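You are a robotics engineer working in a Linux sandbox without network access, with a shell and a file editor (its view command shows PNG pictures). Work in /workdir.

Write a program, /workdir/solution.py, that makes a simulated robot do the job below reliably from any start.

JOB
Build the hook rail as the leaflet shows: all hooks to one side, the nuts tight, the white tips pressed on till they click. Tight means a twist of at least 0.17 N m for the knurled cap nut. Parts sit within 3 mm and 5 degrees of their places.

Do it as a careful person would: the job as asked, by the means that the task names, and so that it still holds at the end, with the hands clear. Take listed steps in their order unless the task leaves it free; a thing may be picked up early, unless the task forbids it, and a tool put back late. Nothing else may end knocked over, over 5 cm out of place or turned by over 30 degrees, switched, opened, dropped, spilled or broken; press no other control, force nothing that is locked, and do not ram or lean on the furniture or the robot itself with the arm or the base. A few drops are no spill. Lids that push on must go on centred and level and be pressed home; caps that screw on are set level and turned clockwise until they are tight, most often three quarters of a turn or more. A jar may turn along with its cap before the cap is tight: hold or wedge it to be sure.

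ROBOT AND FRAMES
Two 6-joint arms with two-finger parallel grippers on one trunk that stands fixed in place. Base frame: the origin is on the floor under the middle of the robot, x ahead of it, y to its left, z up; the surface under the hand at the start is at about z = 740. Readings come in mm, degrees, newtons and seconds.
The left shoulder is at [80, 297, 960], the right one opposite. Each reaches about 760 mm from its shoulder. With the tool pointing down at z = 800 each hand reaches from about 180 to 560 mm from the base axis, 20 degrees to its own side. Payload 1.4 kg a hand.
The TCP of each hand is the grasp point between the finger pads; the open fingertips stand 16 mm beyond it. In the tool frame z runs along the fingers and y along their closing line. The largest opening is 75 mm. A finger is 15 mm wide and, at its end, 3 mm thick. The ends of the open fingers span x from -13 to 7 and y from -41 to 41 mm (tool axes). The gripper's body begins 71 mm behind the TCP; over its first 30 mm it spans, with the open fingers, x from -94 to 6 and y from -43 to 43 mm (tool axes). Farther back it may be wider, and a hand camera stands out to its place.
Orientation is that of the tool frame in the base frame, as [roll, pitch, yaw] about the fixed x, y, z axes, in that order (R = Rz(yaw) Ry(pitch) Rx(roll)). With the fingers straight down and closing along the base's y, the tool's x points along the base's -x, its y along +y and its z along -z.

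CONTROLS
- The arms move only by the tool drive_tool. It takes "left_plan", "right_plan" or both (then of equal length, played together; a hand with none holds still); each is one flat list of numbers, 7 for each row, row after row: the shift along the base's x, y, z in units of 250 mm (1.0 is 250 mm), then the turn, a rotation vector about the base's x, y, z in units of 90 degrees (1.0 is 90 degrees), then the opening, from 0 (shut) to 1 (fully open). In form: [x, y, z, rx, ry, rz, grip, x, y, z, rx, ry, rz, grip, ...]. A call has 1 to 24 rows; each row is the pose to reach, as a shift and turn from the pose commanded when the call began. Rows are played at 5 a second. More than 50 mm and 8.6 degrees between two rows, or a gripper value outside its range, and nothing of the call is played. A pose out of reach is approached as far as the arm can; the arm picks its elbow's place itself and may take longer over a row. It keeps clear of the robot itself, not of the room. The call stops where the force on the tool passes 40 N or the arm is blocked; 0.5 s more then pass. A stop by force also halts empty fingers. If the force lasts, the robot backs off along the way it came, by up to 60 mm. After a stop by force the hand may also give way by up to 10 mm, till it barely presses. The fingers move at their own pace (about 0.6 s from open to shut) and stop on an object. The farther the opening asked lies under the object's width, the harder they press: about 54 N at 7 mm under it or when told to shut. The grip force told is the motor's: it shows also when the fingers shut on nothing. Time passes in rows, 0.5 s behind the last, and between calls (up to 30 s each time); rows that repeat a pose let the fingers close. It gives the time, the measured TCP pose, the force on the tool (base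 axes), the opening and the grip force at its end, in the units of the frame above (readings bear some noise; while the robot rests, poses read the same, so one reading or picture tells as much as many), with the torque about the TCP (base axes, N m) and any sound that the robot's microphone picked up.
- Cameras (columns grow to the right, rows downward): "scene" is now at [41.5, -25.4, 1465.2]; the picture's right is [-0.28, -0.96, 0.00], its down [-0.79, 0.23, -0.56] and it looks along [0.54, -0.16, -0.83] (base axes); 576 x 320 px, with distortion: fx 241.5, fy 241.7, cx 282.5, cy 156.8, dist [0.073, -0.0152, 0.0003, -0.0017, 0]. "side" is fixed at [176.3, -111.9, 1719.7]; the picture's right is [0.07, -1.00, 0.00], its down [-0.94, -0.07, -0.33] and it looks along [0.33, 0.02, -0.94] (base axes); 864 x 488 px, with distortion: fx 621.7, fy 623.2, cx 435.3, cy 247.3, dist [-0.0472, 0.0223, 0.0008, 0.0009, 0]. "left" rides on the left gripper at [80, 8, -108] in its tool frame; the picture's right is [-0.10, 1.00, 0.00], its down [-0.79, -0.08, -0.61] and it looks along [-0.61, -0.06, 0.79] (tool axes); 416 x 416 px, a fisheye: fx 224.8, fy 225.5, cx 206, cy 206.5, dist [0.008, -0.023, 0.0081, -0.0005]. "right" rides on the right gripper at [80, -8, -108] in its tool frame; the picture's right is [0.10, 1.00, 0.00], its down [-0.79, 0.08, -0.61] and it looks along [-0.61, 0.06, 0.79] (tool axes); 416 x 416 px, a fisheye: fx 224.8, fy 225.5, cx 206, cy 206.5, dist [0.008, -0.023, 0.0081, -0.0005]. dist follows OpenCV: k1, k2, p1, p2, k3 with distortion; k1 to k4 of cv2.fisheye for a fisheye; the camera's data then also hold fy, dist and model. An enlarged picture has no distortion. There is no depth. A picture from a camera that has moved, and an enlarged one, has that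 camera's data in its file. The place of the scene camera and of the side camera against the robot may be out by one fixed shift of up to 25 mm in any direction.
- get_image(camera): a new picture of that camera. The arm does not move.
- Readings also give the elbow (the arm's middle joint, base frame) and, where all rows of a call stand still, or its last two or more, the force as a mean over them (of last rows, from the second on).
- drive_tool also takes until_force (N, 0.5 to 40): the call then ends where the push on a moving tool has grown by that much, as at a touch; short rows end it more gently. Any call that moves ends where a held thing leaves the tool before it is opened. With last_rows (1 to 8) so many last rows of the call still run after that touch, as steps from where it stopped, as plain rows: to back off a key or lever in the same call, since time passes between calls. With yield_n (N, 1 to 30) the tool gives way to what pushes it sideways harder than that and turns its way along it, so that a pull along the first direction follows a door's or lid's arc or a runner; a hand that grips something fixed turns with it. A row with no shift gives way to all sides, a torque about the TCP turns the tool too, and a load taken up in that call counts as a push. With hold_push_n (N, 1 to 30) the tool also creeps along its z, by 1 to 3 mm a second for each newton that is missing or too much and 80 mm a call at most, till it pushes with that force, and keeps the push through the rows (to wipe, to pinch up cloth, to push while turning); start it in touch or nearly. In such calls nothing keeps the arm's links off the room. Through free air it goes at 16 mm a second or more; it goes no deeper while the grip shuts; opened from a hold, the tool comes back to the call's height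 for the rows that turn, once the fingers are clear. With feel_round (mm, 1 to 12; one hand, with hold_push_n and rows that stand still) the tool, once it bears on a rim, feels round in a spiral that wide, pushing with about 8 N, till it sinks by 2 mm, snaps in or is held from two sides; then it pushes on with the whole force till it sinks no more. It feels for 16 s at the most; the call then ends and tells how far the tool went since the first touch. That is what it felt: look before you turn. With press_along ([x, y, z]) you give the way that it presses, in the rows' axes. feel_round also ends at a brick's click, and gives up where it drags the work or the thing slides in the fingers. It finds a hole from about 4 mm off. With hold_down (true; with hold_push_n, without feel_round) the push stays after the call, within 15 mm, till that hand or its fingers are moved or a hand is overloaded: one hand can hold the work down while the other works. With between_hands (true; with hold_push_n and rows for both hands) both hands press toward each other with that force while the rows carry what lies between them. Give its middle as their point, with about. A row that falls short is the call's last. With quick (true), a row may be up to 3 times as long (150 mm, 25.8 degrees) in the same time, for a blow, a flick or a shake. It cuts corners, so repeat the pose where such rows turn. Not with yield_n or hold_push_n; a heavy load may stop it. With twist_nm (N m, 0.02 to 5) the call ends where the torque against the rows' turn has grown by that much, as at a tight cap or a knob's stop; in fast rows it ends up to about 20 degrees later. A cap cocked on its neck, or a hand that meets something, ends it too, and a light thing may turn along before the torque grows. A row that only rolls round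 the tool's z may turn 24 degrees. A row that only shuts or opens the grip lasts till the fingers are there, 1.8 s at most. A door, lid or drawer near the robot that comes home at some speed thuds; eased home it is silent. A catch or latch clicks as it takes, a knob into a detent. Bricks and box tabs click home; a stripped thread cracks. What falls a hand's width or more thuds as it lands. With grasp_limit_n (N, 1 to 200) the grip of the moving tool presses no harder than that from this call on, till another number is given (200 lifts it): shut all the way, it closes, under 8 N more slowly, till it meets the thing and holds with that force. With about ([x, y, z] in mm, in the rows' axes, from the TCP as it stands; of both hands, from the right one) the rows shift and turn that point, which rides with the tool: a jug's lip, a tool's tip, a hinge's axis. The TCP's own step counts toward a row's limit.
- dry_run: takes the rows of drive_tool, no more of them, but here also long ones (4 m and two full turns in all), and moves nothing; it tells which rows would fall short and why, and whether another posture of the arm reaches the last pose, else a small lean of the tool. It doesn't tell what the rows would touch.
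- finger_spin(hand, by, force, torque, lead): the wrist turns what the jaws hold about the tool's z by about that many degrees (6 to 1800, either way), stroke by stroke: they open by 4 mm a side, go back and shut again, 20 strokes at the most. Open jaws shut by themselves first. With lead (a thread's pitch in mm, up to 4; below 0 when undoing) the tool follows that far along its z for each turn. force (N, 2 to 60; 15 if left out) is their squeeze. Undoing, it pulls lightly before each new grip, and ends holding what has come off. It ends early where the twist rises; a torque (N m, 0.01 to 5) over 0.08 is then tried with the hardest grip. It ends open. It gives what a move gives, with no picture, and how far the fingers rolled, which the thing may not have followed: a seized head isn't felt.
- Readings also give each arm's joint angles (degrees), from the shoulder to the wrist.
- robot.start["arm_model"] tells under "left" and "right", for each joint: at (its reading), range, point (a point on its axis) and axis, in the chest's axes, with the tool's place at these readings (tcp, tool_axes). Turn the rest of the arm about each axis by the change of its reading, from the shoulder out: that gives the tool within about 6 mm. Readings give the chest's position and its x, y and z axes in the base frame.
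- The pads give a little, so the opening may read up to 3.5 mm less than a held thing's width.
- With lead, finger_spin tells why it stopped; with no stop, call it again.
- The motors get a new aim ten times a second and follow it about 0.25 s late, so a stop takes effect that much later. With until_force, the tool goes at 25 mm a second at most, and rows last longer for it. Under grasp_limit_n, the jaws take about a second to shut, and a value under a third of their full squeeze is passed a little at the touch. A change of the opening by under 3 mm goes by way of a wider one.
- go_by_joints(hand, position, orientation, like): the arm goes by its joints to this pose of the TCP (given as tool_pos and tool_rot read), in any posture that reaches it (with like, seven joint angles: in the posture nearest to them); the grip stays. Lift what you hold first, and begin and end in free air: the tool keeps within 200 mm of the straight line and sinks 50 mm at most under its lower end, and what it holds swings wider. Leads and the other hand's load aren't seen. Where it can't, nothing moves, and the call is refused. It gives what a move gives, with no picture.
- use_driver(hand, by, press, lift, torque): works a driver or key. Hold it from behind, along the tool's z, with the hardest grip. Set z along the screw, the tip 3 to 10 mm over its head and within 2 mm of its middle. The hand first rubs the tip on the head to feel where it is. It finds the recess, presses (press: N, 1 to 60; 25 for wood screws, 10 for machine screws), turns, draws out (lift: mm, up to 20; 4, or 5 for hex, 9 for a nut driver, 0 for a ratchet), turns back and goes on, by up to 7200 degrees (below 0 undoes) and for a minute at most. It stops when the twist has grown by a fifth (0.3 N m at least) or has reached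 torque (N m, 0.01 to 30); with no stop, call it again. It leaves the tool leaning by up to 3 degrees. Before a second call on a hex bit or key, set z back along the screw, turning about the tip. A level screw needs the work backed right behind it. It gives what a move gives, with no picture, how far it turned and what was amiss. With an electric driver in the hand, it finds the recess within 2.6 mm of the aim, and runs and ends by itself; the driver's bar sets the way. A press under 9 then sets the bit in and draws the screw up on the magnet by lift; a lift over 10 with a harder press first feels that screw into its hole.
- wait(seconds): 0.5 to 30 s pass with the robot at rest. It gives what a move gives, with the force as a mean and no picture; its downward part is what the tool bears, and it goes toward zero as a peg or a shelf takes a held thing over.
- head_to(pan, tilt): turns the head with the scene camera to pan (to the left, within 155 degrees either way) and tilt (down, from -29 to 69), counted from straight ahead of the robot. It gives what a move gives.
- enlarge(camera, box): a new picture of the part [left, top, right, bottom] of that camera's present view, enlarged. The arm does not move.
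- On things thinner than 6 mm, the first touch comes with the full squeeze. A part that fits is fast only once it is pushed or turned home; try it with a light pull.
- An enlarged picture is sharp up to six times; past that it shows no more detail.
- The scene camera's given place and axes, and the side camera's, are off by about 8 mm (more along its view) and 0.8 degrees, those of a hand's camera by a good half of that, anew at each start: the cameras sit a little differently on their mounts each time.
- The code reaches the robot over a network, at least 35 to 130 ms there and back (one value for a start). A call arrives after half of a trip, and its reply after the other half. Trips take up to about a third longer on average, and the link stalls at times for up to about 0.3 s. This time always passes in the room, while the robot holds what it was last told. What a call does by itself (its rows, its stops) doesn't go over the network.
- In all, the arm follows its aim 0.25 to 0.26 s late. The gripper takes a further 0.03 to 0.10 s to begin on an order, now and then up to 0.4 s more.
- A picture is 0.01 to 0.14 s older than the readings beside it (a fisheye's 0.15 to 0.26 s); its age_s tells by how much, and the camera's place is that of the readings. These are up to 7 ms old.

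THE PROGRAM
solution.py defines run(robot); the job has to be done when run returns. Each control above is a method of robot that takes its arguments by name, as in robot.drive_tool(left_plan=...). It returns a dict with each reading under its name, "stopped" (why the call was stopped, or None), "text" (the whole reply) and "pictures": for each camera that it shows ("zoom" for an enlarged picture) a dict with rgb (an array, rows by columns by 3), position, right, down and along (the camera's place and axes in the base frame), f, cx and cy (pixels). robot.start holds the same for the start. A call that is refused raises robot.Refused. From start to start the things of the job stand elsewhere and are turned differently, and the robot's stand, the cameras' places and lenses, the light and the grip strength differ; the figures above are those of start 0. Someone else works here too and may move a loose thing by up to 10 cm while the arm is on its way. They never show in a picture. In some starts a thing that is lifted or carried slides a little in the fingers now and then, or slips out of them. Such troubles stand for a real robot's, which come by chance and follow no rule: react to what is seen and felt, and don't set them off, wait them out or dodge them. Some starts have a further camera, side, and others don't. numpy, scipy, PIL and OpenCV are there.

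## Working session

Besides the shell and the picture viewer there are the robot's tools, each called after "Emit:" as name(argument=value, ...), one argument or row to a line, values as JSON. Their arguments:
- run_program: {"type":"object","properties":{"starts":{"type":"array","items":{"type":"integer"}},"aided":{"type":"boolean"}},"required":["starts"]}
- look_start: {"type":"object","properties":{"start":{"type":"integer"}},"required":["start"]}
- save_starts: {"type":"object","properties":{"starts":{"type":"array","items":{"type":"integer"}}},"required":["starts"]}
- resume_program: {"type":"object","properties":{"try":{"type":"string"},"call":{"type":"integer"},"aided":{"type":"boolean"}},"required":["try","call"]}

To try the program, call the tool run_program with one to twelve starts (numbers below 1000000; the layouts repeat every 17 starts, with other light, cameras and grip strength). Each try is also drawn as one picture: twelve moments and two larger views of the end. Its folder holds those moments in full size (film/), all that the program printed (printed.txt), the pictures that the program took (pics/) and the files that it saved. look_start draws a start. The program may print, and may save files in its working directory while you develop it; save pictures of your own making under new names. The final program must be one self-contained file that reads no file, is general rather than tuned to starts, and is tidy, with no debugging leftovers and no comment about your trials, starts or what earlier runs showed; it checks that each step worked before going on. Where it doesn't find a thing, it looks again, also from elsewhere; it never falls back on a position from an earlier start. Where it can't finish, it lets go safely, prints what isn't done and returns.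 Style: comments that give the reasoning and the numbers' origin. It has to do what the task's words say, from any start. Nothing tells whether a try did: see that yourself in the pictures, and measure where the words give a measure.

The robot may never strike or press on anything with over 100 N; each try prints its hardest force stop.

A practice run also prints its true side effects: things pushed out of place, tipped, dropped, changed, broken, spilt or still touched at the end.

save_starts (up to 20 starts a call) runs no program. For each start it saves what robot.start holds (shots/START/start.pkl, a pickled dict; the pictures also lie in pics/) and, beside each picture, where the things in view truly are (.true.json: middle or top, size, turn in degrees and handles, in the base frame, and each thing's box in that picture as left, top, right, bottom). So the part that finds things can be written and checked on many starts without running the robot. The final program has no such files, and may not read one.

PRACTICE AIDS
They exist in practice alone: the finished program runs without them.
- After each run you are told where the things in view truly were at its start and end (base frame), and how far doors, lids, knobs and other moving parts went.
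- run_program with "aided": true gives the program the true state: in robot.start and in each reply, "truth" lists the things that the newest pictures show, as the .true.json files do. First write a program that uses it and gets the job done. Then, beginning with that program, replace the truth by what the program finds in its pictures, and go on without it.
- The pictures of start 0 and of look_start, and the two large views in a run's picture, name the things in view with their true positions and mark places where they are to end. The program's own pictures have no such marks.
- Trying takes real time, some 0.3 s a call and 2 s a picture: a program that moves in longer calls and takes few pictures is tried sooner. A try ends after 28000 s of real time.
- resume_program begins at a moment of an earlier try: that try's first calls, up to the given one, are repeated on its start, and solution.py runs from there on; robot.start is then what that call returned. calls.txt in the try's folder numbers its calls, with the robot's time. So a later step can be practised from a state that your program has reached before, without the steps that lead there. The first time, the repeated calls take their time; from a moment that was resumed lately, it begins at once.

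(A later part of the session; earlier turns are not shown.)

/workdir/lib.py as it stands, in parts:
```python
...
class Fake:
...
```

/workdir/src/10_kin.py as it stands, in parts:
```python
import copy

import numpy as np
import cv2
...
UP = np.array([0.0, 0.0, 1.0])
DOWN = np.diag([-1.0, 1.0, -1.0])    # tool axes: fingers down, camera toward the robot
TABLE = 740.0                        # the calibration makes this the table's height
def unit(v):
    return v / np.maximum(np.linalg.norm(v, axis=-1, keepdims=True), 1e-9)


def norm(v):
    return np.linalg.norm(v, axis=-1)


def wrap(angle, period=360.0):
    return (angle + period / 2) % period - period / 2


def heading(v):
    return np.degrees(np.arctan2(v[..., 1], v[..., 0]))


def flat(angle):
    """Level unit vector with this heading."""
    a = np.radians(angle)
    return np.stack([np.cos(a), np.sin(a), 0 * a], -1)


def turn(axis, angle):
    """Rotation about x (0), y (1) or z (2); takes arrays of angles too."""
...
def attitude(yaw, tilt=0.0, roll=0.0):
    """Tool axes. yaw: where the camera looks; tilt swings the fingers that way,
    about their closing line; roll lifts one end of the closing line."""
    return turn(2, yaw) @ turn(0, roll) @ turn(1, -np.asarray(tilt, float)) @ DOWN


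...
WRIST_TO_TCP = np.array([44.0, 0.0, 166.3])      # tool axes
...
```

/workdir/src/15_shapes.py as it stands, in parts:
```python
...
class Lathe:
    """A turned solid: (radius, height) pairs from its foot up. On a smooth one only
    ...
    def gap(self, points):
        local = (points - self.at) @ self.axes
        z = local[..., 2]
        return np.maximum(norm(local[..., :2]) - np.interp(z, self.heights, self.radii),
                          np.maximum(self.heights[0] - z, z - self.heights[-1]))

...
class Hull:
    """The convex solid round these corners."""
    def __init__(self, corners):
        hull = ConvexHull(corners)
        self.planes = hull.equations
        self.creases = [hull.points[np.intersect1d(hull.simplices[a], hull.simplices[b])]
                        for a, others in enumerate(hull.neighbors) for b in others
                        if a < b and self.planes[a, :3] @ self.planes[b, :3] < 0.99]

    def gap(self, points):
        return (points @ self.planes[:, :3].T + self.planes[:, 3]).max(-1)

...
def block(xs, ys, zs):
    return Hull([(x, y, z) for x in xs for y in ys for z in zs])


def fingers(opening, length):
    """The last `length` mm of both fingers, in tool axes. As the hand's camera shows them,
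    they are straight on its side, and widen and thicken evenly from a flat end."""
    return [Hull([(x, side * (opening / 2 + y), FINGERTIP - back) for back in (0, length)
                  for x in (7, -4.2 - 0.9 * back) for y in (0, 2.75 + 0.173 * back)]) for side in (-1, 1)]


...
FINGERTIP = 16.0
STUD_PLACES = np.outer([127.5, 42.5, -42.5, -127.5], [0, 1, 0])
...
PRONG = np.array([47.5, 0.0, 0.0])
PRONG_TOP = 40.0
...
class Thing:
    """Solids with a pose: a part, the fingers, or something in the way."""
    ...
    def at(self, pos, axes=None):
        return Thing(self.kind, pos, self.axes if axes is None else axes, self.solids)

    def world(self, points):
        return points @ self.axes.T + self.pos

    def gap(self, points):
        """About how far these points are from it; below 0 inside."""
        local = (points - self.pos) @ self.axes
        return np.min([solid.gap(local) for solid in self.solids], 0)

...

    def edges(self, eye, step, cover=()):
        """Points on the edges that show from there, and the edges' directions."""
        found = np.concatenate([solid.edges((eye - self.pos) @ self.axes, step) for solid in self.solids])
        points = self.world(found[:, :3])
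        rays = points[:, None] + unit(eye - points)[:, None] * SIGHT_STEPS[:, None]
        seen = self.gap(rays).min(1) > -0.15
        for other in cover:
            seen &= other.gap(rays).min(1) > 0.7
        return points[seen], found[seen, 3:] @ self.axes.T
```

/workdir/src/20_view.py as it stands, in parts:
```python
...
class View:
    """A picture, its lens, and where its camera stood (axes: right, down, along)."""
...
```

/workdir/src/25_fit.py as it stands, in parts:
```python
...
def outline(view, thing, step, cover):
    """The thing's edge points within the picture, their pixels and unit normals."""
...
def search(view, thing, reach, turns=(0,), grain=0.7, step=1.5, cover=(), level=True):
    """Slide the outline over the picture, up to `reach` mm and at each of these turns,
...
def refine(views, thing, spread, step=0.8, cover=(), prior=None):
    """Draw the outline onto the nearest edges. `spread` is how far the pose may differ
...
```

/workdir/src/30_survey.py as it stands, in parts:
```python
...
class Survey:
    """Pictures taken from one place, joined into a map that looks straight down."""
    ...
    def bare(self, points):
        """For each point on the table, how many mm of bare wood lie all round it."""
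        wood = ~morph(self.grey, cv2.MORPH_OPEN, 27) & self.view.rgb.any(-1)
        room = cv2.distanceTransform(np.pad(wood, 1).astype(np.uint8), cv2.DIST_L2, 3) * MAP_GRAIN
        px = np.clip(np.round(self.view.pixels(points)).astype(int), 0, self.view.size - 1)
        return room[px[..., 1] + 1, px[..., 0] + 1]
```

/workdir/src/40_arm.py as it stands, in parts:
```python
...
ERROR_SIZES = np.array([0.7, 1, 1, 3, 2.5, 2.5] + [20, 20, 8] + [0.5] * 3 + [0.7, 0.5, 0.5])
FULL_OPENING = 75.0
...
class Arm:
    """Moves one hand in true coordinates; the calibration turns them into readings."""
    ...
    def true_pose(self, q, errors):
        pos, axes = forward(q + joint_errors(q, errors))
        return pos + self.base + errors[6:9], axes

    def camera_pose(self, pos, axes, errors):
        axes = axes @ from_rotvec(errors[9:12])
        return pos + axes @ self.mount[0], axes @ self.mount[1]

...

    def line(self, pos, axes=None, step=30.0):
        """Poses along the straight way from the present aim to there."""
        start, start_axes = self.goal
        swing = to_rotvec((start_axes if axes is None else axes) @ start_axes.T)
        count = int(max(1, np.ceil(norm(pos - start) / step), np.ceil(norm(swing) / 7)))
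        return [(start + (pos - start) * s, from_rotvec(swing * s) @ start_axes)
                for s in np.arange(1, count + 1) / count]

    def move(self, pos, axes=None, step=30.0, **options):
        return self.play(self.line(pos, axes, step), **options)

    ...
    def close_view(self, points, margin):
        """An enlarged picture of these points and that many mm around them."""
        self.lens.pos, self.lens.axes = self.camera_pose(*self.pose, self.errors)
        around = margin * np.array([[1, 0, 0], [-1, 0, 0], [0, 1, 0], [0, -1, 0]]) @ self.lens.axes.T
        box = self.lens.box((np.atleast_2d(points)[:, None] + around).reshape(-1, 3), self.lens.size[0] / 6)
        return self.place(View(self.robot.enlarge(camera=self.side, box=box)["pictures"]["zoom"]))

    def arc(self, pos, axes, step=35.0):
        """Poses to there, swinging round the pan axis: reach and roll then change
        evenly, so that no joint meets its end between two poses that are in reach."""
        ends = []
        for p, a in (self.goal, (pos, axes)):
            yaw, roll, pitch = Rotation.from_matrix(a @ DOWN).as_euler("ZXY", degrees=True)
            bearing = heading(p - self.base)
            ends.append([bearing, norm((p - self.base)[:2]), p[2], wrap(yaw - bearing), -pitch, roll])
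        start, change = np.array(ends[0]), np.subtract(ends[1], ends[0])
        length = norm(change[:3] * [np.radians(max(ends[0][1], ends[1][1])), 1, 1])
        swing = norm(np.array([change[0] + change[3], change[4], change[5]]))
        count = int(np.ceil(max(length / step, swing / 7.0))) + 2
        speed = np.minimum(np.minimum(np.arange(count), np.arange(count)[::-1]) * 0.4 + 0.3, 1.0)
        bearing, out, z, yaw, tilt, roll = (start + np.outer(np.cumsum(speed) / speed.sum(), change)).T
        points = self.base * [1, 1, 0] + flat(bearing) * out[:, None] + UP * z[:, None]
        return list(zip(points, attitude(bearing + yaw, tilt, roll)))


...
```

View /workdir/pics/m.png

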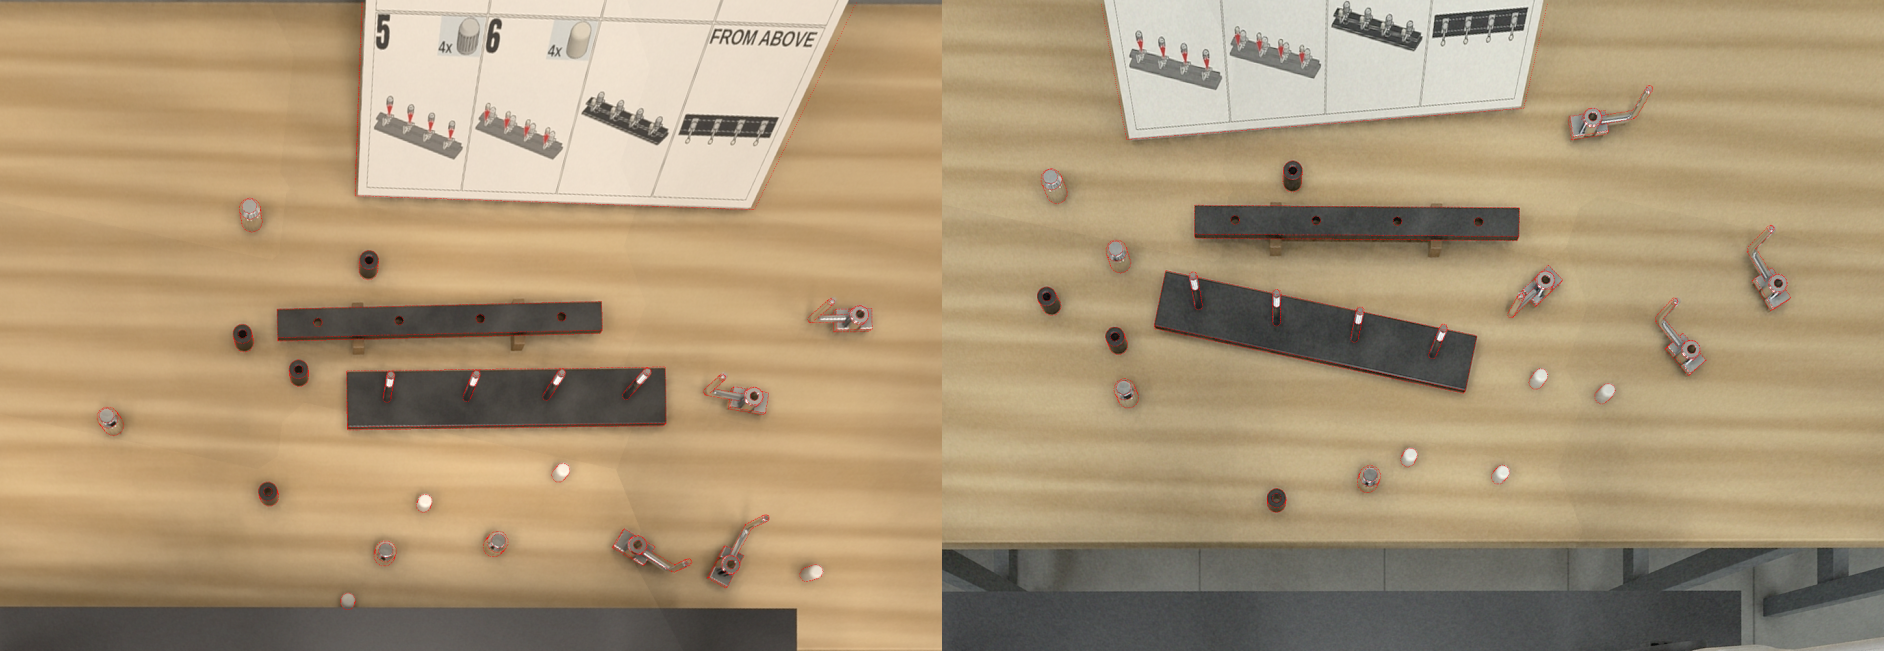

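```bash
cd /workdir
python3 - <<'E'
s=open('src/40_arm.py').read()
# split: keep motion + camera, rewrite calibration and arc
i=s.index("    def arc(");s=s[:i]
s=s.replace('''    def line(self, pos, axes=None, step=30.0):
        """Poses along the straight way from the present aim to there."""
        start, start_axes = self.goal
''','''    def line(self, pos, axes=None, step=30.0, origin=None):
        """Poses along the straight way to there, from the present aim if no origin is given."""
        start, start_axes = origin or self.goal
''')
s=s.replace('''    def move(self, pos''','''    def arc(self, origin, target, step=35.0):
        """Poses that swing round the pan axis: reach and roll then change evenly,
        so that no joint meets its end between two poses that are in reach."""
        ends = []
        for pos, axes in (origin, target):
            yaw, roll, pitch = Rotation.from_matrix(axes @ DOWN).as_euler("ZXY", degrees=True)
            bearing = heading(pos - self.base)
            ends.append([bearing, norm((pos - self.base)[:2]), pos[2], wrap(yaw - bearing), -pitch, roll])
        start, change = np.array(ends[0]), np.subtract(ends[1], ends[0])
        length = norm(change[:3] * [np.radians(max(ends[0][1], ends[1][1])), 1, 1])
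        swing = norm(np.array([change[0] + change[3], change[4], change[5]]))
        count = int(np.ceil(max(length / step, swing / 7.0))) + 2
        speed = np.minimum(np.minimum(np.arange(count), np.arange(count)[::-1]) * 0.4 + 0.35, 1.0)
        bearing, out, z, yaw, tilt, roll = (start + np.outer(np.cumsum(speed) / speed.sum(), change)).T
        points = self.base * [1, 1, 0] + flat(bearing) * out[:, None] + UP * z[:, None]
        return list(zip(points, attitude(bearing + yaw, tilt, roll)))

    def move(self, pos''')
s+='''    def fingers_in(self, view):
        return Thing("fingers", *view.tool, fingers(self.width, 80))

    def find_fingers(self):
        """The camera sits up to 8 mm off its told place; the open fingertips tell the true one."""
        pos, axes = self.pose
        view = self.close_view(pos + np.array([[7, -40, 6], [7, 40, 6]]) @ axes.T, 22)
        guess = Thing("fingers", *view.tool, fingers(FULL_OPENING, 22))
        nearer = unit(view.pos - guess.pos)
        found = max((search(view, guess.at(guess.pos + mm * nearer), 14, grain=0.5, level=False)
                     for mm in range(-9, 10, 3)), key=lambda trial: trial.match)
        for _ in range(2):
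            found = refine([view], found, [4, 4, 4, 0.4, 0.4, 0.4], prior=guess)
        if found.match > 0.45:
            self.mount = (view.pos - found.pos) @ found.axes, found.axes.T @ view.axes
        log("fingers", self.side, (found.pos - guess.pos) @ guess.axes, found.match)
        show(view, [found], "fingers")
        return found.match > 0.45

    def sight(self, view, point, spot, doubt):
        """Remember that the view shows this spot of the plate at that point, to within `doubt` degrees."""
        self.sightings.append((view.joints, (point - view.pos) @ view.axes, spot, doubt))

    def calibrate(self, plate, play):
        """Find the errors with which all sightings agree, and the plate's pose, which may
        differ by about `play` mm from the given one. A single picture tells a direction
        well and a distance badly, hence the twentyfold doubt along the line of sight."""
        joints, seen, spots, doubts = (np.array(column) for column in zip(*self.sightings))
        rays, count = unit(seen), len(ERROR_SIZES)
        moved = lambda x: plate.at(plate.pos + play * np.r_[x[:2], 0], turn(2, play / 5 * x[2]) @ plate.axes)

        def misses(x):
            errors = x[:count] * ERROR_SIZES
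            pos, axes = self.camera_pose(*self.true_pose(joints, errors), errors)
            miss = np.einsum("ni,nij->nj", moved(x[count:]).world(spots) - pos, axes) - seen
            miss = (miss - 0.95 * (miss * rays).sum(1)[:, None] * rays) / (np.radians(doubts) * norm(seen))[:, None]
            return np.r_[(miss / (1 + (norm(miss)[:, None] / 3) ** 2) ** 0.25).ravel(), x]

        fit = least_squares(misses, np.r_[self.errors / ERROR_SIZES, 0, 0, 0])
        self.errors = fit.x[:count] * ERROR_SIZES
        self.fit = fit
        return moved(fit.x[count:])

    # -- room for the hand

    def shape(self, opening):
        """The hand's solids in tool axes, from the task's figures and side views of it."""
        roots = [Hull([(x, side * (opening / 2 + y), FINGERTIP - back)
                       for back, far, thick in ((25, -27, 7.5), (70, -75, 22), (87, -94, 22))
                       for x in (7, far) for y in (0, thick)]) for side in (-1, 1)]
        corners = np.array([(x, y, z) for x in (-14, 14) for y in (-14, 14) for z in (-26, 2)])
        camera = Hull(corners @ self.told_mount[1].T + self.told_mount[0])
        strut, body = block((-20, 80), (-15, 15), (-125, -111)), block((-94, 8), (-45, 45), (-101, -71))
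        return fingers(opening, 25) + roots + [camera, strut, body, block((-76, -12), (-32, 32), (-200, -101))]

    def own_stand(self):
        """The board that carries the arms overhangs the table; arms and head stand on it."""
        posts = [Lathe([(55, 880), (55, 1100)], (x, y, 0)) for x, y in ((60, 300), (60, -300), (-30, 0))]
        return Thing("stand", self.errors[6:9], solids=[block((-150, 153), (-452, 452), (805, 882))] + posts)

    def clearance(self, poses, opening, things, load=None):
        """The least gap in mm that hand and load leave to these things at these poses."""
        pos, axes = np.array([p for p, _ in poses]), np.array([a for _, a in poses])
        hand = Thing("hand", (0, 0, 0), solids=self.shape(opening))
        points = np.concatenate([solid.corners for solid in hand.solids] + ([load.skin] if load else []))
        points = pos[:, None] + points @ axes.transpose(0, 2, 1)
        # The motor of the wrist's yaw stands 100 mm forward of the wrist and doesn't roll with the hand.
        q = self.joints(pos, axes)
        forward_axis = (turn(2, q[:, 0]) @ turn(1, q[:, 1:4].sum(1) - 180))[:, :, 0]
        motor = pos - axes @ WRIST_TO_TCP + 75 * forward_axis
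        gaps = [1e3]
        for thing in things:
            if thing.gap(pos).min() > 300:
                continue
            skin = thing.skin[None] - pos[:, None]
            near = (skin @ axes)[norm(skin) < 230]
            gaps += [thing.gap(points).min(), thing.gap(motor).min() - 42, hand.gap(near).min(initial=1e3)]
        return min(gaps)
'''
open('src/40_arm.py','w').write(s)
s=open('src/15_shapes.py').read()
s=s.replace("        self.planes = hull.equations\n","        self.corners, self.planes = hull.points, hull.equations\n")
s=s.replace('''    def edges(self, eye, step, cover=()):
        """Points on''','''    @functools.cached_property
    def skin(self):
        """Points along its edges, close enough that no finger fits between them."""
        above = np.array([1.0, 0, 2000])
        return self.world(np.concatenate([solid.edges(above, 5.0)[:, :3] for solid in self.solids]))

    def edges(self, eye, step, cover=()):
        """Points on''')
s=s.replace("return np.min([solid.gap(local) for solid in self.solids], 0)","return functools.reduce(np.minimum, (solid.gap(local) for solid in self.solids))")
s=s.replace('''    def world(self, points):''','''    def seen_from(self, pos, axes):
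        """The same thing in the frame with this pose."""
        return self.at((self.pos - pos) @ axes, axes.T @ self.axes)

    def carried_by(self, pos, axes):
        return self.at(pos + axes @ self.pos, axes @ self.axes)

    def world(self, points):''')
open('src/15_shapes.py','w').write(s)
s=open('src/10_kin.py').read()
s=s.replace('import copy\n','import copy\nimport functools\n',1)
open('src/10_kin.py','w').write(s)
E
cat > src/50_plan.py <<'E'


# ---------------------------------------------------------------- choosing a grip

# For each part: its width between the pads, how far over its foot the fingertips end
# (on a hook just over its saddle), and its height.
WIDTH = dict(spacer=20.0, nut=22.0, tip=15.0, hook=20.0, bar=30.0)
GRIP_LOW = dict(spacer=3.0, nut=5.0, tip=3.0, hook=9.3, bar=-3.0)
HEIGHT = dict(spacer=16.0, nut=22.0, tip=16.0, hook=PRONG_TOP, bar=6.0)
SIDE_ROOM = 7.0                      # between an open finger and the part
PAD = np.array([1.5, 0.0, 13.0])     # the middle of the pad's end, in tool axes
TILTS = (0, 5, 10, -10, 15, 20, -20, 25, 30, -30, 35, 40, 44, 48, 52)
HOVER = 45.0                         # how far a hand draws back from its work


def opening_for(kind):
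    return WIDTH[kind] + 2 * SIDE_ROOM


def grip_pose(part, yaw, tilt, roll=0.0):
    """The tool's pose with the part's axis between the pads' ends."""
    axes = attitude(yaw, tilt, roll)
    lowest = min(axes[2] @ (x, 0, FINGERTIP) for x in (-4.2, 7))
    return part.pos - axes @ PAD * [1, 1, 0] + UP * (GRIP_LOW[part.kind] - lowest), axes


def drawn_back(pose, distance):
    """Straight up, and a little back for a tilted hand, which has less reach higher up."""
    pos, axes = pose
    return pos + distance * (UP - 0.3 * axes[:, 2] * [1, 1, 0]), axes


class Workplace:
    """Where everything is, and how a hand gets about between it."""

    def __init__(self):
        self.plate = self.leaflet = self.map = None
        self.loose = []          # parts on the table, the bar among them
        self.fitted = []         # parts on the rail, in the plate's frame
        self.blocks = []

    def rail(self):
        return [self.plate] + [part.carried_by(self.plate.pos, self.plate.axes) for part in self.fitted]

    def things(self, but=None):
        things = self.rail() + self.loose + self.blocks + [self.leaflet]
        return [thing for thing in things if thing is not None and thing is not but]

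    def grip_cost(self, arm, part, yaw, tilt, roll=0.0):
        """Low for an upright hand with its joints well within their range; None if the
        arm can't hold the part so, or draw back from there."""
        pose = grip_pose(part, yaw, tilt, roll)
        slack = min(arm.slack(*pose), arm.slack(*drawn_back(pose, HOVER)))
        if slack < 5:
            return None
        return abs(tilt) + 2 * abs(roll) + 0.1 * abs(wrap(yaw - heading(part.pos - arm.base))) + 150 / slack

    def grip_fits(self, arm, part, yaw, tilt, roll=0.0):
        """Whether the open hand has room there and on its way in."""
        pose = grip_pose(part, yaw, tilt, roll)
        things = [thing for thing in self.things(but=part) if thing.kind != "plate" or part.pos[2] < TABLE + 3]
        if part.kind == "hook":
            things.append(Thing("prong", part.pos, part.axes, part.solids[2:]))
        poses = [drawn_back(pose, distance) for distance in (0, 15, HOVER)]
        camera_low = (pose[0] + pose[1] @ arm.told_mount[0])[2] - 18
        return (camera_low > TABLE + 8 and arm.clearance(poses, opening_for(part.kind), things) > 2.5
                and arm.clearance(poses, opening_for(part.kind), [arm.own_stand()]) > 6)

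    def ways(self, arm, part, tilt, turned):
        """The hand's yaws at this part with their costs, best first. On a hook the yaw is
        `turned` from the prong's direction; a round part takes any."""
        yaws = [part.yaw + turned] if part.kind == "hook" else heading(part.pos - arm.base) + np.arange(-120, 121, 10)
        costs = [(self.grip_cost(arm, part, yaw, tilt), yaw) for yaw in yaws]
        return sorted(way for way in costs if way[0] is not None)

    def transfer(self, arm, part, targets, tilts=TILTS):
        """The best way for this arm to move the part to one of the targets, each with a cost
        of its own: (tilt, yaw at the part, target, yaw at the target), or None."""
        # The fingers have to pass either side of a hook's arm, so its axis stays within 30
        # degrees of the hand's.
        turns = [a + b for a in (0, 180) for b in (0, -15, 15, -30, 30)] if part.kind == "hook" else [0]
        first_fit = lambda thing, tilt, ways: next(
            (way for way in ways if self.grip_fits(arm, thing, way[1], tilt)), None)
        best_cost, best = np.inf, None
        for tilt in tilts:
            for turned in turns:
                if 2 * abs(tilt) >= best_cost:
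                    continue
                start = first_fit(part, tilt, self.ways(arm, part, tilt, turned))
                for extra, target in targets if start else ():
                    cost = start[0] + extra + 0.4 * abs(wrap(turned, 180))
                    end = first_fit(target, tilt, [way for way in self.ways(arm, target, tilt, turned)
                                                   if cost + way[0] < best_cost])
                    if end:
                        best_cost, best = cost + end[0], (tilt, start[1], target, end[1])
        return best

    def free_spots(self, part, right):
        """Places on the table to set the part down, from which the right hand can take it
        upright; the ones with the most room first. A hook is wanted as it will sit."""
        x, y = np.meshgrid(np.arange(250.0, 480, 20), np.arange(-520.0, 140, 20))
        points = np.c_[x.ravel(), y.ravel(), np.full(x.size, TABLE)]
        others = [thing for thing in self.things(but=part) if thing.kind != "leaflet"]
        room = np.min([self.map.bare(points) + 10] + [thing.gap(points + 8 * UP) for thing in others], 0)
        reach = norm((points - right.base)[:, :2])
        costs = np.maximum(70 - room, 0) + 0.15 * np.maximum(np.abs(reach - 340) - 50, 0)
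        spots = []
        for i in np.argsort(costs):
            if room[i] > 32 and 220 < reach[i] < 470 and all(norm(points[i] - spot.pos) > 55 for _, spot in spots):
                for swing in range(0, 360, 20) if part.kind == "hook" else (0,):
                    spot = part.at(points[i], turn(2, self.plate.yaw + swing))
                    if (min(thing.gap(spot.skin).min() for thing in others) > 15
                            and self.map.bare(spot.skin * [1, 1, 0] + TABLE * UP).min() > 12):
                        spots.append((costs[i] + 1.5 * abs(wrap(swing, 180)), spot))
        return sorted(spots, key=lambda spot: spot[0])

    def route(self, arm, target, load=None):
        """Poses from the hand's aim to the target: up, clear of the board, across and down."""
        def in_the_open(pose, height, pull):
            pos, axes = drawn_back(pose, max(height - pose[0][2], 0))
            inward = unit((arm.base - pos) * [1, 1, 0])
            above = next((pos + mm * inward for mm in range(0, 200, 10) if arm.slack(pos + mm * inward, axes) > 4), pos)
            pos = above + inward * min(pull, max(norm((above - arm.base)[:2]) - 380, 0))
            near_board = abs(pos[1]) < 520 and pos[2] < 1000
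            return (above, axes), (np.r_[max(pos[0], 300), pos[1:]] if near_board else pos, axes)

        things, routes = self.things() + [arm.own_stand()], []
        for height, pull in ((TABLE + 115, 0), (TABLE + 115, 70), (TABLE + 170, 70), (TABLE + 170, 200), (1020, 200)):
            corners = [arm.goal, *in_the_open(arm.goal, height, pull), *in_the_open(target, height, pull)[::-1], target]
            poses = []
            for leg, (origin, end) in enumerate(zip(corners, corners[1:])):
                if leg == 2:
                    poses += arm.arc(origin, end)
                elif norm(end[0] - origin[0]) > 1:
                    poses += arm.line(*end, step=25.0, origin=origin)
            slack = min(arm.slack(*pose) for pose in poses)
            routes.append((min(arm.clearance(poses[:-1], arm.opening, things, load), 10 + 10 * slack), poses))
            if routes[-1][0] > 10:
                break
        return max(routes, key=lambda route: route[0])[1]
E
cat > dev/00_log.py <<'E'


_log=[None,0,None]
def log(*a):
    if _log[0] is None: _log[0]=open('log.txt','w')
    f=lambda x: np.array2string(x,precision=1,suppress_small=True,max_line_width=300) if isinstance(x,np.ndarray) else '%.2f'%x if isinstance(x,float) else str(x)
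    _log[0].write(' '.join(map(f,a))+'\n');_log[0].flush()
def show(view,things,name,cover=()):
    import pickle
    im=(255*(np.clip(view.rgb,0,255)/255.)**.7).astype(np.uint8)
    for t in things:
        for x,y in outline(view,t,1.,cover)[1]: im[int(round(y)),int(round(x))]=(255,0,0)
    cv2.putText(im,'%d %s '%(_log[1],name)+' '.join('%.2f'%t.match for t in things),(3,14),0,.5,(0,255,255),1)
    cv2.imwrite('v%03d_%s.jpg'%(_log[1],name),im[...,::-1],[1,92])
    pickle.dump((dict(view.__dict__),[(t.kind,t.pos,t.axes) for t in things],[(t.kind,t.pos,t.axes,getattr(t,'opening',None)) for t in cover]),open('v%03d_%s.pkl'%(_log[1],name),'wb'))
    _log[1]+=1
E
cat > t.py <<'E'
from lib import *
import time
W=pickle.load(open('/tmp/worlds.pkl','rb'))
SEAT=dict(spacer=6,hook=24,nut=40,tip=52)
for s in map(int,sys.argv[1:]):
    w=W[s];d=pickle.load(open(f'runs/007_start{s}/data.pkl','rb'));R,L=Arm(Fake(d['start']),'right'),Arm(Fake(d['start']),'left')
    R.errors[6:9]=L.errors[6:9]=w['off']
    P=Workplace();P.map=Survey([View(t) for t in d['tiles']])
    T=[Thing(*t) for t in w['things']];P.plate=T[-2];bar=T[-1];P.loose=T[:-2]+[bar];P.leaflet=Thing('leaflet',*w['leaf'][:2],[Hull(np.unique(w['leaf'][2],axis=0))])
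    t0=time.time();print('start',s)
    for kind in ('spacer','hook','nut','tip'):
        if kind=='hook': P.loose.remove(bar);P.fitted.append(Thing('bar',UP*22))
        out=[]
        for k in range(4):
            loc=Thing(kind,STUD_PLACES[k]+UP*SEAT[kind]-(PRONG if kind=='tip' else 0),turn(2,180));tg=loc.carried_by(P.plate.pos,P.plate.axes)
            c=sorted([p for p in P.loose if p.kind==kind],key=lambda p:norm(p.pos-R.base))
            if not c: continue
            part=c[0];txt=''
            for n in range(3):
                r=P.transfer(R,part,[(0,tg)],[t for t in TILTS if t<=30])
                if r: txt+='F%d(%d,%d)'%(r[0],wrap(r[1]),wrap(r[3]));break
                sp=P.free_spots(part,R)[:40]
                for A in (R,L):
                    r=P.transfer(A,part,sp)
                    if r: break
                if not r: txt+='NONE'+str(part.pos.round());break
                txt+='%s%d>'%(A.side[0],r[0]);P.loose.remove(part);part=r[2];P.loose.append(part)
            P.loose.remove(part);P.fitted.append(loc);out.append(txt)
        print('  ',kind,*out,round(time.time()-t0))
E
cat >> lib.py <<'E'
def log(*a): pass
def show(*a,**k): pass
E
(python3 t.py 0 1 2 4 5 6 > /tmp/a.txt 2>&1 & python3 t.py 7 10 11 13 14 16 > /tmp/b.txt 2>&1; wait; cat /tmp/a.txt /tmp/b.txt)
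```

```text
Still running in the background as job /tmp/bash_jobs.1000/6fa4aeb3ae6a (pid 2279).
```

```bash
cd /workdir; cat /tmp/a.txt /tmp/b.txt; ls /tmp/bash_jobs.1000/6fa4aeb3ae6a; ps aux | grep t.py | head
```

```text
start 0
   spacer F30(43,32) r48>F0(21,-25) l0>F0(25,15) l20>F0(25,4) 8
   hook F0(59,149) F0(-31,0) r0>r0>r0> F20(6,0) 131
   nut F0(168,142) F30(48,24) r40>F0(-24,15) l44>F0(17,4) 138
   tip F0(-7,-54) F0(4,27) F0(57,16) F0(-108,5) 138
start 1
   spacer F0(57,34) F0(121,22) F-10(137,9) F20(43,-5) 0
   hook F0(59,0) r-20>F0(-149,30) F0(-99,0) F5(-88,0) 26
   nut F0(42,34) F0(54,22) F30(59,9) r40>F0(60,-5) 29
   tip F0(18,38) F0(-78,26) F0(30,10) F-30(-2,-86) 33
start 2
   spacer F20(49,34) F30(51,25) r44>F0(-33,15) l25>F0(41,5) 5
   hook r0>r0>r0> F5(28,4) F0(49,4) F25(-18,4) 99
   nut F0(20,144) F0(53,-54) F0(29,15) l40>F0(13,5) 103
   tip F0(5,-42) F0(24,27) F0(43,16) F5(36,5) 103
start 4
   spacer F0(29,19) F0(30,7) F0(43,-5) F0(37,-17) 0
   hook r0>F0(150,-29) F0(-48,0) F0(79,-29) F20(-55,30) 33
   nut F0(54,19) F0(140,7) F25(41,-5) r35>F0(41,-17) 36
   tip F0(-15,21) F0(-52,8) F0(148,-6) F25(24,-19) 37
start 5
   spacer F0(32,-30) F0(54,19) F0(-9,8) F20(41,-2) 0
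   hook F0(-19,148) r0>r0>r0> r0>r0>r0> r44>F-10(-151,28) 245
   nut F0(39,-50) F0(43,19) F0(173,8) F30(49,-2) 246
   tip F0(-19,32) F0(-129,22) F30(23,10) l30>F0(23,-3) 249
start 6
   spacer F0(54,40) F0(-80,30) F20(59,17) F25(46,3) 0
   hook F0(-5,4) F-10(-170,34) F0(63,4) F0(69,4) 2
   nut F0(46,40) F0(50,30) 2
   tip F0(-36,44) F0(60,33) F0(51,19) F0(-60,3) 2
start 7
   spacer F0(39,33) F0(61,23) F0(126,11) F25(49,-1) 0
   hook F0(-10,0) F0(85,-29) F0(-104,-14) F20(-53,30) 1
   nut F0(25,33) F0(-58,23) F30(55,11) r35>F0(-24,-1) 4
   tip F0(8,37) F0(29,26) F0(35,12) F25(59,-2) 4
start 10
   spacer F0(30,36) F0(47,25) F0(152,12) F20(58,-2) 0
   hook F0(109,-1) F0(69,-16) F0(-64,-1) F0(90,-31) 2
   nut F0(57,36) F0(60,25) l0>F0(55,12) 5
   tip F0(57,41) F0(-60,29) F0(147,15) F30(51,-82) 5
start 11
   spacer F0(47,27) F20(36,16) F25(21,6) F30(27,-4) 0
   hook F0(-40,5) r0>r0>r0> F0(-56,5) NONE[ 706. -613.  740.] 156
   nut F0(15,-22) F0(37,16) F0(163,6) r35>F0(48,-4) 160
   tip F0(18,29) F0(-63,18) F0(-15,6) F30(-24,-6) 160
start 13
   spacer F0(-2,44) F0(-36,34) F30(25,22) r48>F0(-24,9) 3
   hook F0(-75,10) r0>F0(-139,40) r0>r0>r0> r15>r0>r0> 278
   nut F0(54,44) F25(56,34) r35>F0(-8,22) r48>F0(-24,9) 284
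   tip F0(-105,47) F20(11,37) F25(63,24) F25(68,9) 284
start 14
   spacer F20(52,40) F30(49,34) r35>F0(46,26) r48>F0(46,16) 5
   hook F25(-108,18) F5(-46,-11) F0(-133,3) r44>r0>r0> 120
   nut F25(37,40) F20(52,34) r40>F0(43,26) l20>F0(43,16) 127
   tip F-10(9,-65) F0(27,-41) F0(-11,30) F0(0,20) 127
start 16
   spacer F20(58,29) r35>F0(35,-69) r44>F0(35,-39) l40>F0(35,0) 7
   hook r0>r0>r0> F10(-79,18) F5(-128,33) r48>F0(-146,33) 131
   nut F0(48,-80) F0(-36,-79) r48>F0(31,-69) r48>F0(31,-69) 136
   tip F0(21,-68) F0(-97,22) F30(10,11) r44>F0(41,0) 139
pid
rc
stderr
stdout
waiter
agent     2426  0.0  0.0   4320  2664 ?        S    13:45   0:00 grep t.py
```

```bash
cd /workdir
python3 - <<'E'
s=open('src/50_plan.py').read()
j=s.index("    def route(")
s='''

# ---------------------------------------------------------------- choosing a grip

# Where a part is held: its width between the pads, and how far over its foot the
# fingertips end (on a hook's hub just over the saddle, on the bar a little under it).
HOLDS = dict(spacer=(20, 3), nut=(22, 5), tip=(15, 3), hook=(20, 9.3), prong=(7, 24), bar=(30, -3))
ROUND = ("spacer", "nut", "tip")
SIDE_ROOM = 7.0                      # between an open finger and the part
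PAD = np.array([1.5, 0.0, 13.0])     # the middle of the pad's end, in tool axes
TILTS = (0, 5, 10, -10, 15, 20, -20, 25, 30, -30, 35, 40, 44, 48, 52)
HOVER = 45.0                         # how far a hand draws back from its work


class Grip:
    """The tool's pose in a part's frame. Tilting the hand about its closing line adds up
    to 200 mm of reach and leaves the pads flat on the part's upright sides."""

    def __init__(self, hold, tilt, turned=0.0, roll=0.0):
        self.hold, self.tilt, self.turned, self.roll = hold, tilt, turned, roll
        self.width, low = HOLDS[hold]
        self.opening = self.width + 2 * SIDE_ROOM
        self.axes = attitude(turned, tilt, roll)
        lowest = min(self.axes[2] @ (x, 0, FINGERTIP) for x in (-4.2, 7))
        self.pos = PRONG * (hold == "prong") - self.axes @ PAD * [1, 1, 0] + UP * (low - lowest)
        self.cost = (2 * abs(tilt) + 4 * abs(roll) + 60 * (hold == "prong")
                     + 0.4 * abs(wrap(turned, 180)) * (hold == "hook"))

    def on(self, part):
        return part.world(self.pos), part.axes @ self.axes


def grips(kind, tilts=TILTS, prong=False):
    if kind == "hook":       # the fingers have to pass either side of its arm
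        found = [Grip(kind, tilt, side + askew) for tilt in tilts for side in (0, 180)
                 for askew in (0, -15, 15, -30, 30)]
        found += [Grip("prong", tilt, turned) for tilt in tilts for turned in range(0, 360, 20) if prong]
    elif kind == "bar":      # across its middle, where it hangs level
        found = [Grip(kind, tilt, turned, roll) for tilt in range(-30, 31, 5) for turned in (-90, 90)
                 for roll in (0, -4, 4, -8, 8, -12, 12, -16, 16)]
    else:
        found = [Grip(kind, tilt) for tilt in tilts]
    return sorted(found, key=lambda grip: grip.cost)


def drawn_back(pose, distance):
    """Straight up, and a little back for a tilted hand, which has less reach higher up."""
    pos, axes = pose
    return pos + distance * (UP - 0.3 * axes[..., 2] * [1, 1, 0]), axes


class Workplace:
    """Where everything is, and how a hand gets about between it."""

    def __init__(self):
        self.plate = self.leaflet = self.map = None
        self.loose = []          # parts on the table, the bar among them
        self.fitted = []         # parts on the rail, in the plate's frame
        self.blocks = []

    def rail(self):
        return [self.plate] + [part.carried_by(self.plate.pos, self.plate.axes) for part in self.fitted]

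    def things(self, but=None):
        things = self.rail() + self.loose + self.blocks + [self.leaflet]
        return [thing for thing in things if thing is not None and thing is not but]

    def has_room(self, arm, grip, place, but):
        """Whether the open hand fits round a part at that place, and on its way in."""
        pose, things = grip.on(place), self.things(but)
        if place.kind == "hook":
            things.append(Thing("rest", place.pos, place.axes, place.solids[2:] if grip.hold == "hook"
                                else place.solids[:2]))
        poses = [drawn_back(pose, distance) for distance in (0, 15, HOVER)]
        camera_low = (pose[0] + pose[1] @ arm.told_mount[0])[2] - 18
        return (camera_low > TABLE + 8 and arm.clearance(poses, grip.opening, [arm.own_stand()]) > 6
                and arm.clearance(poses, grip.opening, things) > 2.5)

    def best_place(self, arm, grip, places, but, limit=np.inf):
        """Of these (cost, place) pairs the cheapest that this grip can serve, with its cost.
        A round part is given the yaw that suits the hand."""
        swings = np.arange(-180, 180, 10) if places[0][1].kind in ROUND else np.zeros(1)
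        extra = np.repeat([cost for cost, _ in places], len(swings))
        pos = np.repeat([place.pos for _, place in places], len(swings), 0)
        yaws = np.add.outer([place.yaw for _, place in places], swings).ravel()
        pose = pos + turn(2, yaws) @ grip.pos, turn(2, yaws) @ grip.axes
        slack = np.minimum(arm.slack(*pose), arm.slack(*drawn_back(pose, HOVER)))
        costs = extra + 0.1 * np.abs(wrap(yaws + grip.turned - heading(pos - arm.base))) + 150 / np.maximum(slack, 1)
        for i in np.argsort(costs):
            if slack[i] > 5 and costs[i] < limit:
                place = places[0][1].at(pos[i], turn(2, yaws[i]))
                if self.has_room(arm, grip, place, but):
                    return costs[i], place
        return np.inf, None

    def transfer(self, arm, part, targets, choices):
        """The best of these grips with which the arm can move the part to one of the
        (cost, place) targets: the grip and the part's poses before and after, or None."""
        best_cost, best = np.inf, None
        for grip in choices:
            if grip.cost >= best_cost or not targets:
                break
            taking, start = self.best_place(arm, grip, [(grip.cost, part)], part, best_cost)
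            if start:
                # A part that is gripped askew comes straight between the pads as it is lifted.
                straight = Grip(grip.hold, grip.tilt, grip.turned)
                leaving, end = self.best_place(arm, straight, targets, part, best_cost - taking)
                if end:
                    best_cost, best = taking + leaving, (grip, start, end)
        return best

    def free_spots(self, part, right):
        """(cost, place) pairs on the table from which the right hand can take the part
        upright. The more room the better, and a hook is wanted as it will sit."""
        x, y = np.meshgrid(np.arange(260.0, 500, 20), np.arange(-560.0, 140, 20))
        points = np.c_[x.ravel(), y.ravel(), np.full(x.size, TABLE)]
        others = [thing for thing in self.things(but=part) if thing.kind != "leaflet"]
        room = np.min([self.map.bare(points) + 10] + [thing.gap(points + 5 * UP) for thing in others], 0)
        reach = norm((points - right.base)[:, :2])
        costs = np.maximum(70 - room, 0) + 0.15 * np.maximum(np.abs(reach - 350) - 50, 0)
        spots = []
        for i in np.argsort(costs):
            if room[i] > 32 and 230 < reach[i] < 480 and all(norm(points[i] - spot.pos) > 45 for _, spot in spots):
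                for swing in range(-180, 180, 20) if part.kind == "hook" else (0,):
                    spot = part.at(points[i], turn(2, self.plate.yaw + 180 + swing))
                    if (min(thing.gap(spot.skin).min() for thing in others) > 15
                            and self.map.bare(spot.skin * [1, 1, 0] + TABLE * UP).min() > 12):
                        spots.append((costs[i] + abs(swing), spot))
        return spots

'''+s[j:]
open('src/50_plan.py','w').write(s)
E
cat > tplan.py <<'E'
from lib import *
import time
W=pickle.load(open('/tmp/worlds.pkl','rb'))
SEAT=dict(spacer=6,bar=22,hook=24,nut=40,tip=52)
for s in map(int,sys.argv[1:]):
    w=W[s];d=pickle.load(open(f'runs/007_start{s}/data.pkl','rb'));R,L=Arm(Fake(d['start']),'right'),Arm(Fake(d['start']),'left')
    R.errors[6:9]=L.errors[6:9]=w['off']
    P=Workplace();P.map=Survey([View(t) for t in d['tiles']])
    T=[Thing(*t) for t in w['things']];P.plate=T[-2];bar=T[-1];P.loose=T[:-2]+[bar];P.leaflet=Thing('leaflet',*w['leaf'][:2],[Hull(np.unique(w['leaf'][2],axis=0))])
    t0=time.time();print('start',s,end=' ')
    for kind in ('spacer','bar','hook','nut','tip'):
        out=[]
        for k in range(1 if kind=='bar' else 4):
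            loc=Thing(kind,STUD_PLACES[k]*(kind!='bar')+UP*SEAT[kind]-(PRONG if kind=='tip' else 0),turn(2,180*(kind!='bar')));tg=loc.carried_by(P.plate.pos,P.plate.axes)
            c=sorted([p for p in P.loose if p.kind==kind],key=lambda p:norm(p.pos-R.base))
            if not c: continue
            part=c[0];txt=''
            for n in range(3):
                r=P.transfer(R,part,[(0,tg)],grips(kind,[t for t in TILTS if t<=30]))
                if r: txt+='F%d'%r[0].tilt+('(%d,%d)'%(r[0].turned,r[0].roll) if kind=='bar' else '');break
                if kind=='bar': txt+='NONE';break
                sp=P.free_spots(part,R)
                for A in (R,L):
                    r=P.transfer(A,part,sp,grips(kind,prong=True))
                    if r: break
                if not r: txt+='NONE'+str(part.pos.round());break
                txt+='%s%s%d>'%(A.side[0],'p'*(r[0].hold=='prong'),r[0].tilt);P.loose.remove(part);part=r[2];P.loose.append(part)
            P.loose.remove(part);P.fitted.append(loc);out.append(txt)
        print('|',kind,*out,end=' ')
    print(round(time.time()-t0),flush=True)
E
(timeout 500 python3 tplan.py 0 1 2 4 5 6 > /tmp/a.txt 2>&1 & timeout 500 python3 tplan.py 7 10 11 13 14 16 > /tmp/b.txt 2>&1; wait; cat /tmp/a.txt /tmp/b.txt)
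```

```text
start 0 | spacer F30 r48>F0 l0>F0 l20>F0 | bar F0(-90,8) | hook F0 F0 r0>F0 F20 | nut F15 F30 r40>F0 l44>F0 | tip F0 F0 F0 F0 61
start 1 | spacer F0 F0 F0 F-10 | bar F0(90,0) | hook F0 rp0>F0 F0 F5 | nut F0 F0 F30 r40>F0 | tip F0 F0 F0 F-20 30
start 2 | spacer F20 F30 r44>F0 l25>F0 | bar F0(-90,4) | hook r0>F10 F5 F0 F25 | nut F0 F0 F0 l40>F0 | tip F0 F0 F0 F5 40
start 4 | spacer F0 F0 F0 F0 | bar F0(90,0) | hook r0>F0 F0 F0 F20 | nut F0 F0 F25 r35>F0 | tip F0 F0 F0 F25 37
start 5 | spacer F0 F0 F0 F20 | bar F0(-90,0) | hook F0 r0>F0 r0>F0 r40>F0 | nut F0 F0 F0 F30 | tip F0 F0 F30 l30>F0 130
start 6 | spacer F0 F0 F20 F25 | bar F0(90,0) | hook F0 F-10 F0 F0 | nut F0 F0 | tip F0 F0 F0 F0 1
start 7 | spacer F0 F0 F0 F25 | bar F10(90,0) | hook F0 F0 F0 F20 | nut F0 F0 F30 r35>F0 | tip F0 F0 F0 F25 4
start 10 | spacer F0 F0 F0 F-10 | bar F0(90,0) | hook F0 F0 F0 F0 | nut F0 F0 l0>F0 | tip F0 F0 F0 F30 3
start 11 | spacer F0 F20 F25 F30 | bar F0(90,-4) | hook F0 r0>F0 F0 rp44>F0 | nut F0 F0 F0 r35>F0 | tip F0 F0 F0 F30 76
start 13 | spacer F0 F0 F30 r48>F0 | bar F15(90,0) | hook F0 r0>F0 r0>F0 r15>F0 | nut F0 F25 r35>F0 r48>F0 | tip F0 F20 F25 F25 145
start 14 | spacer F20 F30 r35>F0 r48>F0 | bar F5(90,-8) | hook F25 F5 F0 rp40>F0 | nut F25 F20 r40>F0 l20>F0 | tip F-10 F0 F0 F0 54
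start 16 | spacer F20 r35>F0 r44>F0 l40>F0 | bar F0(-90,8) | hook r0>F15 F10 F5 r48>F0 | nut F0 F0 r48>F0 r48>F0 | tip F0 F0 F30 r40>F0 82
```

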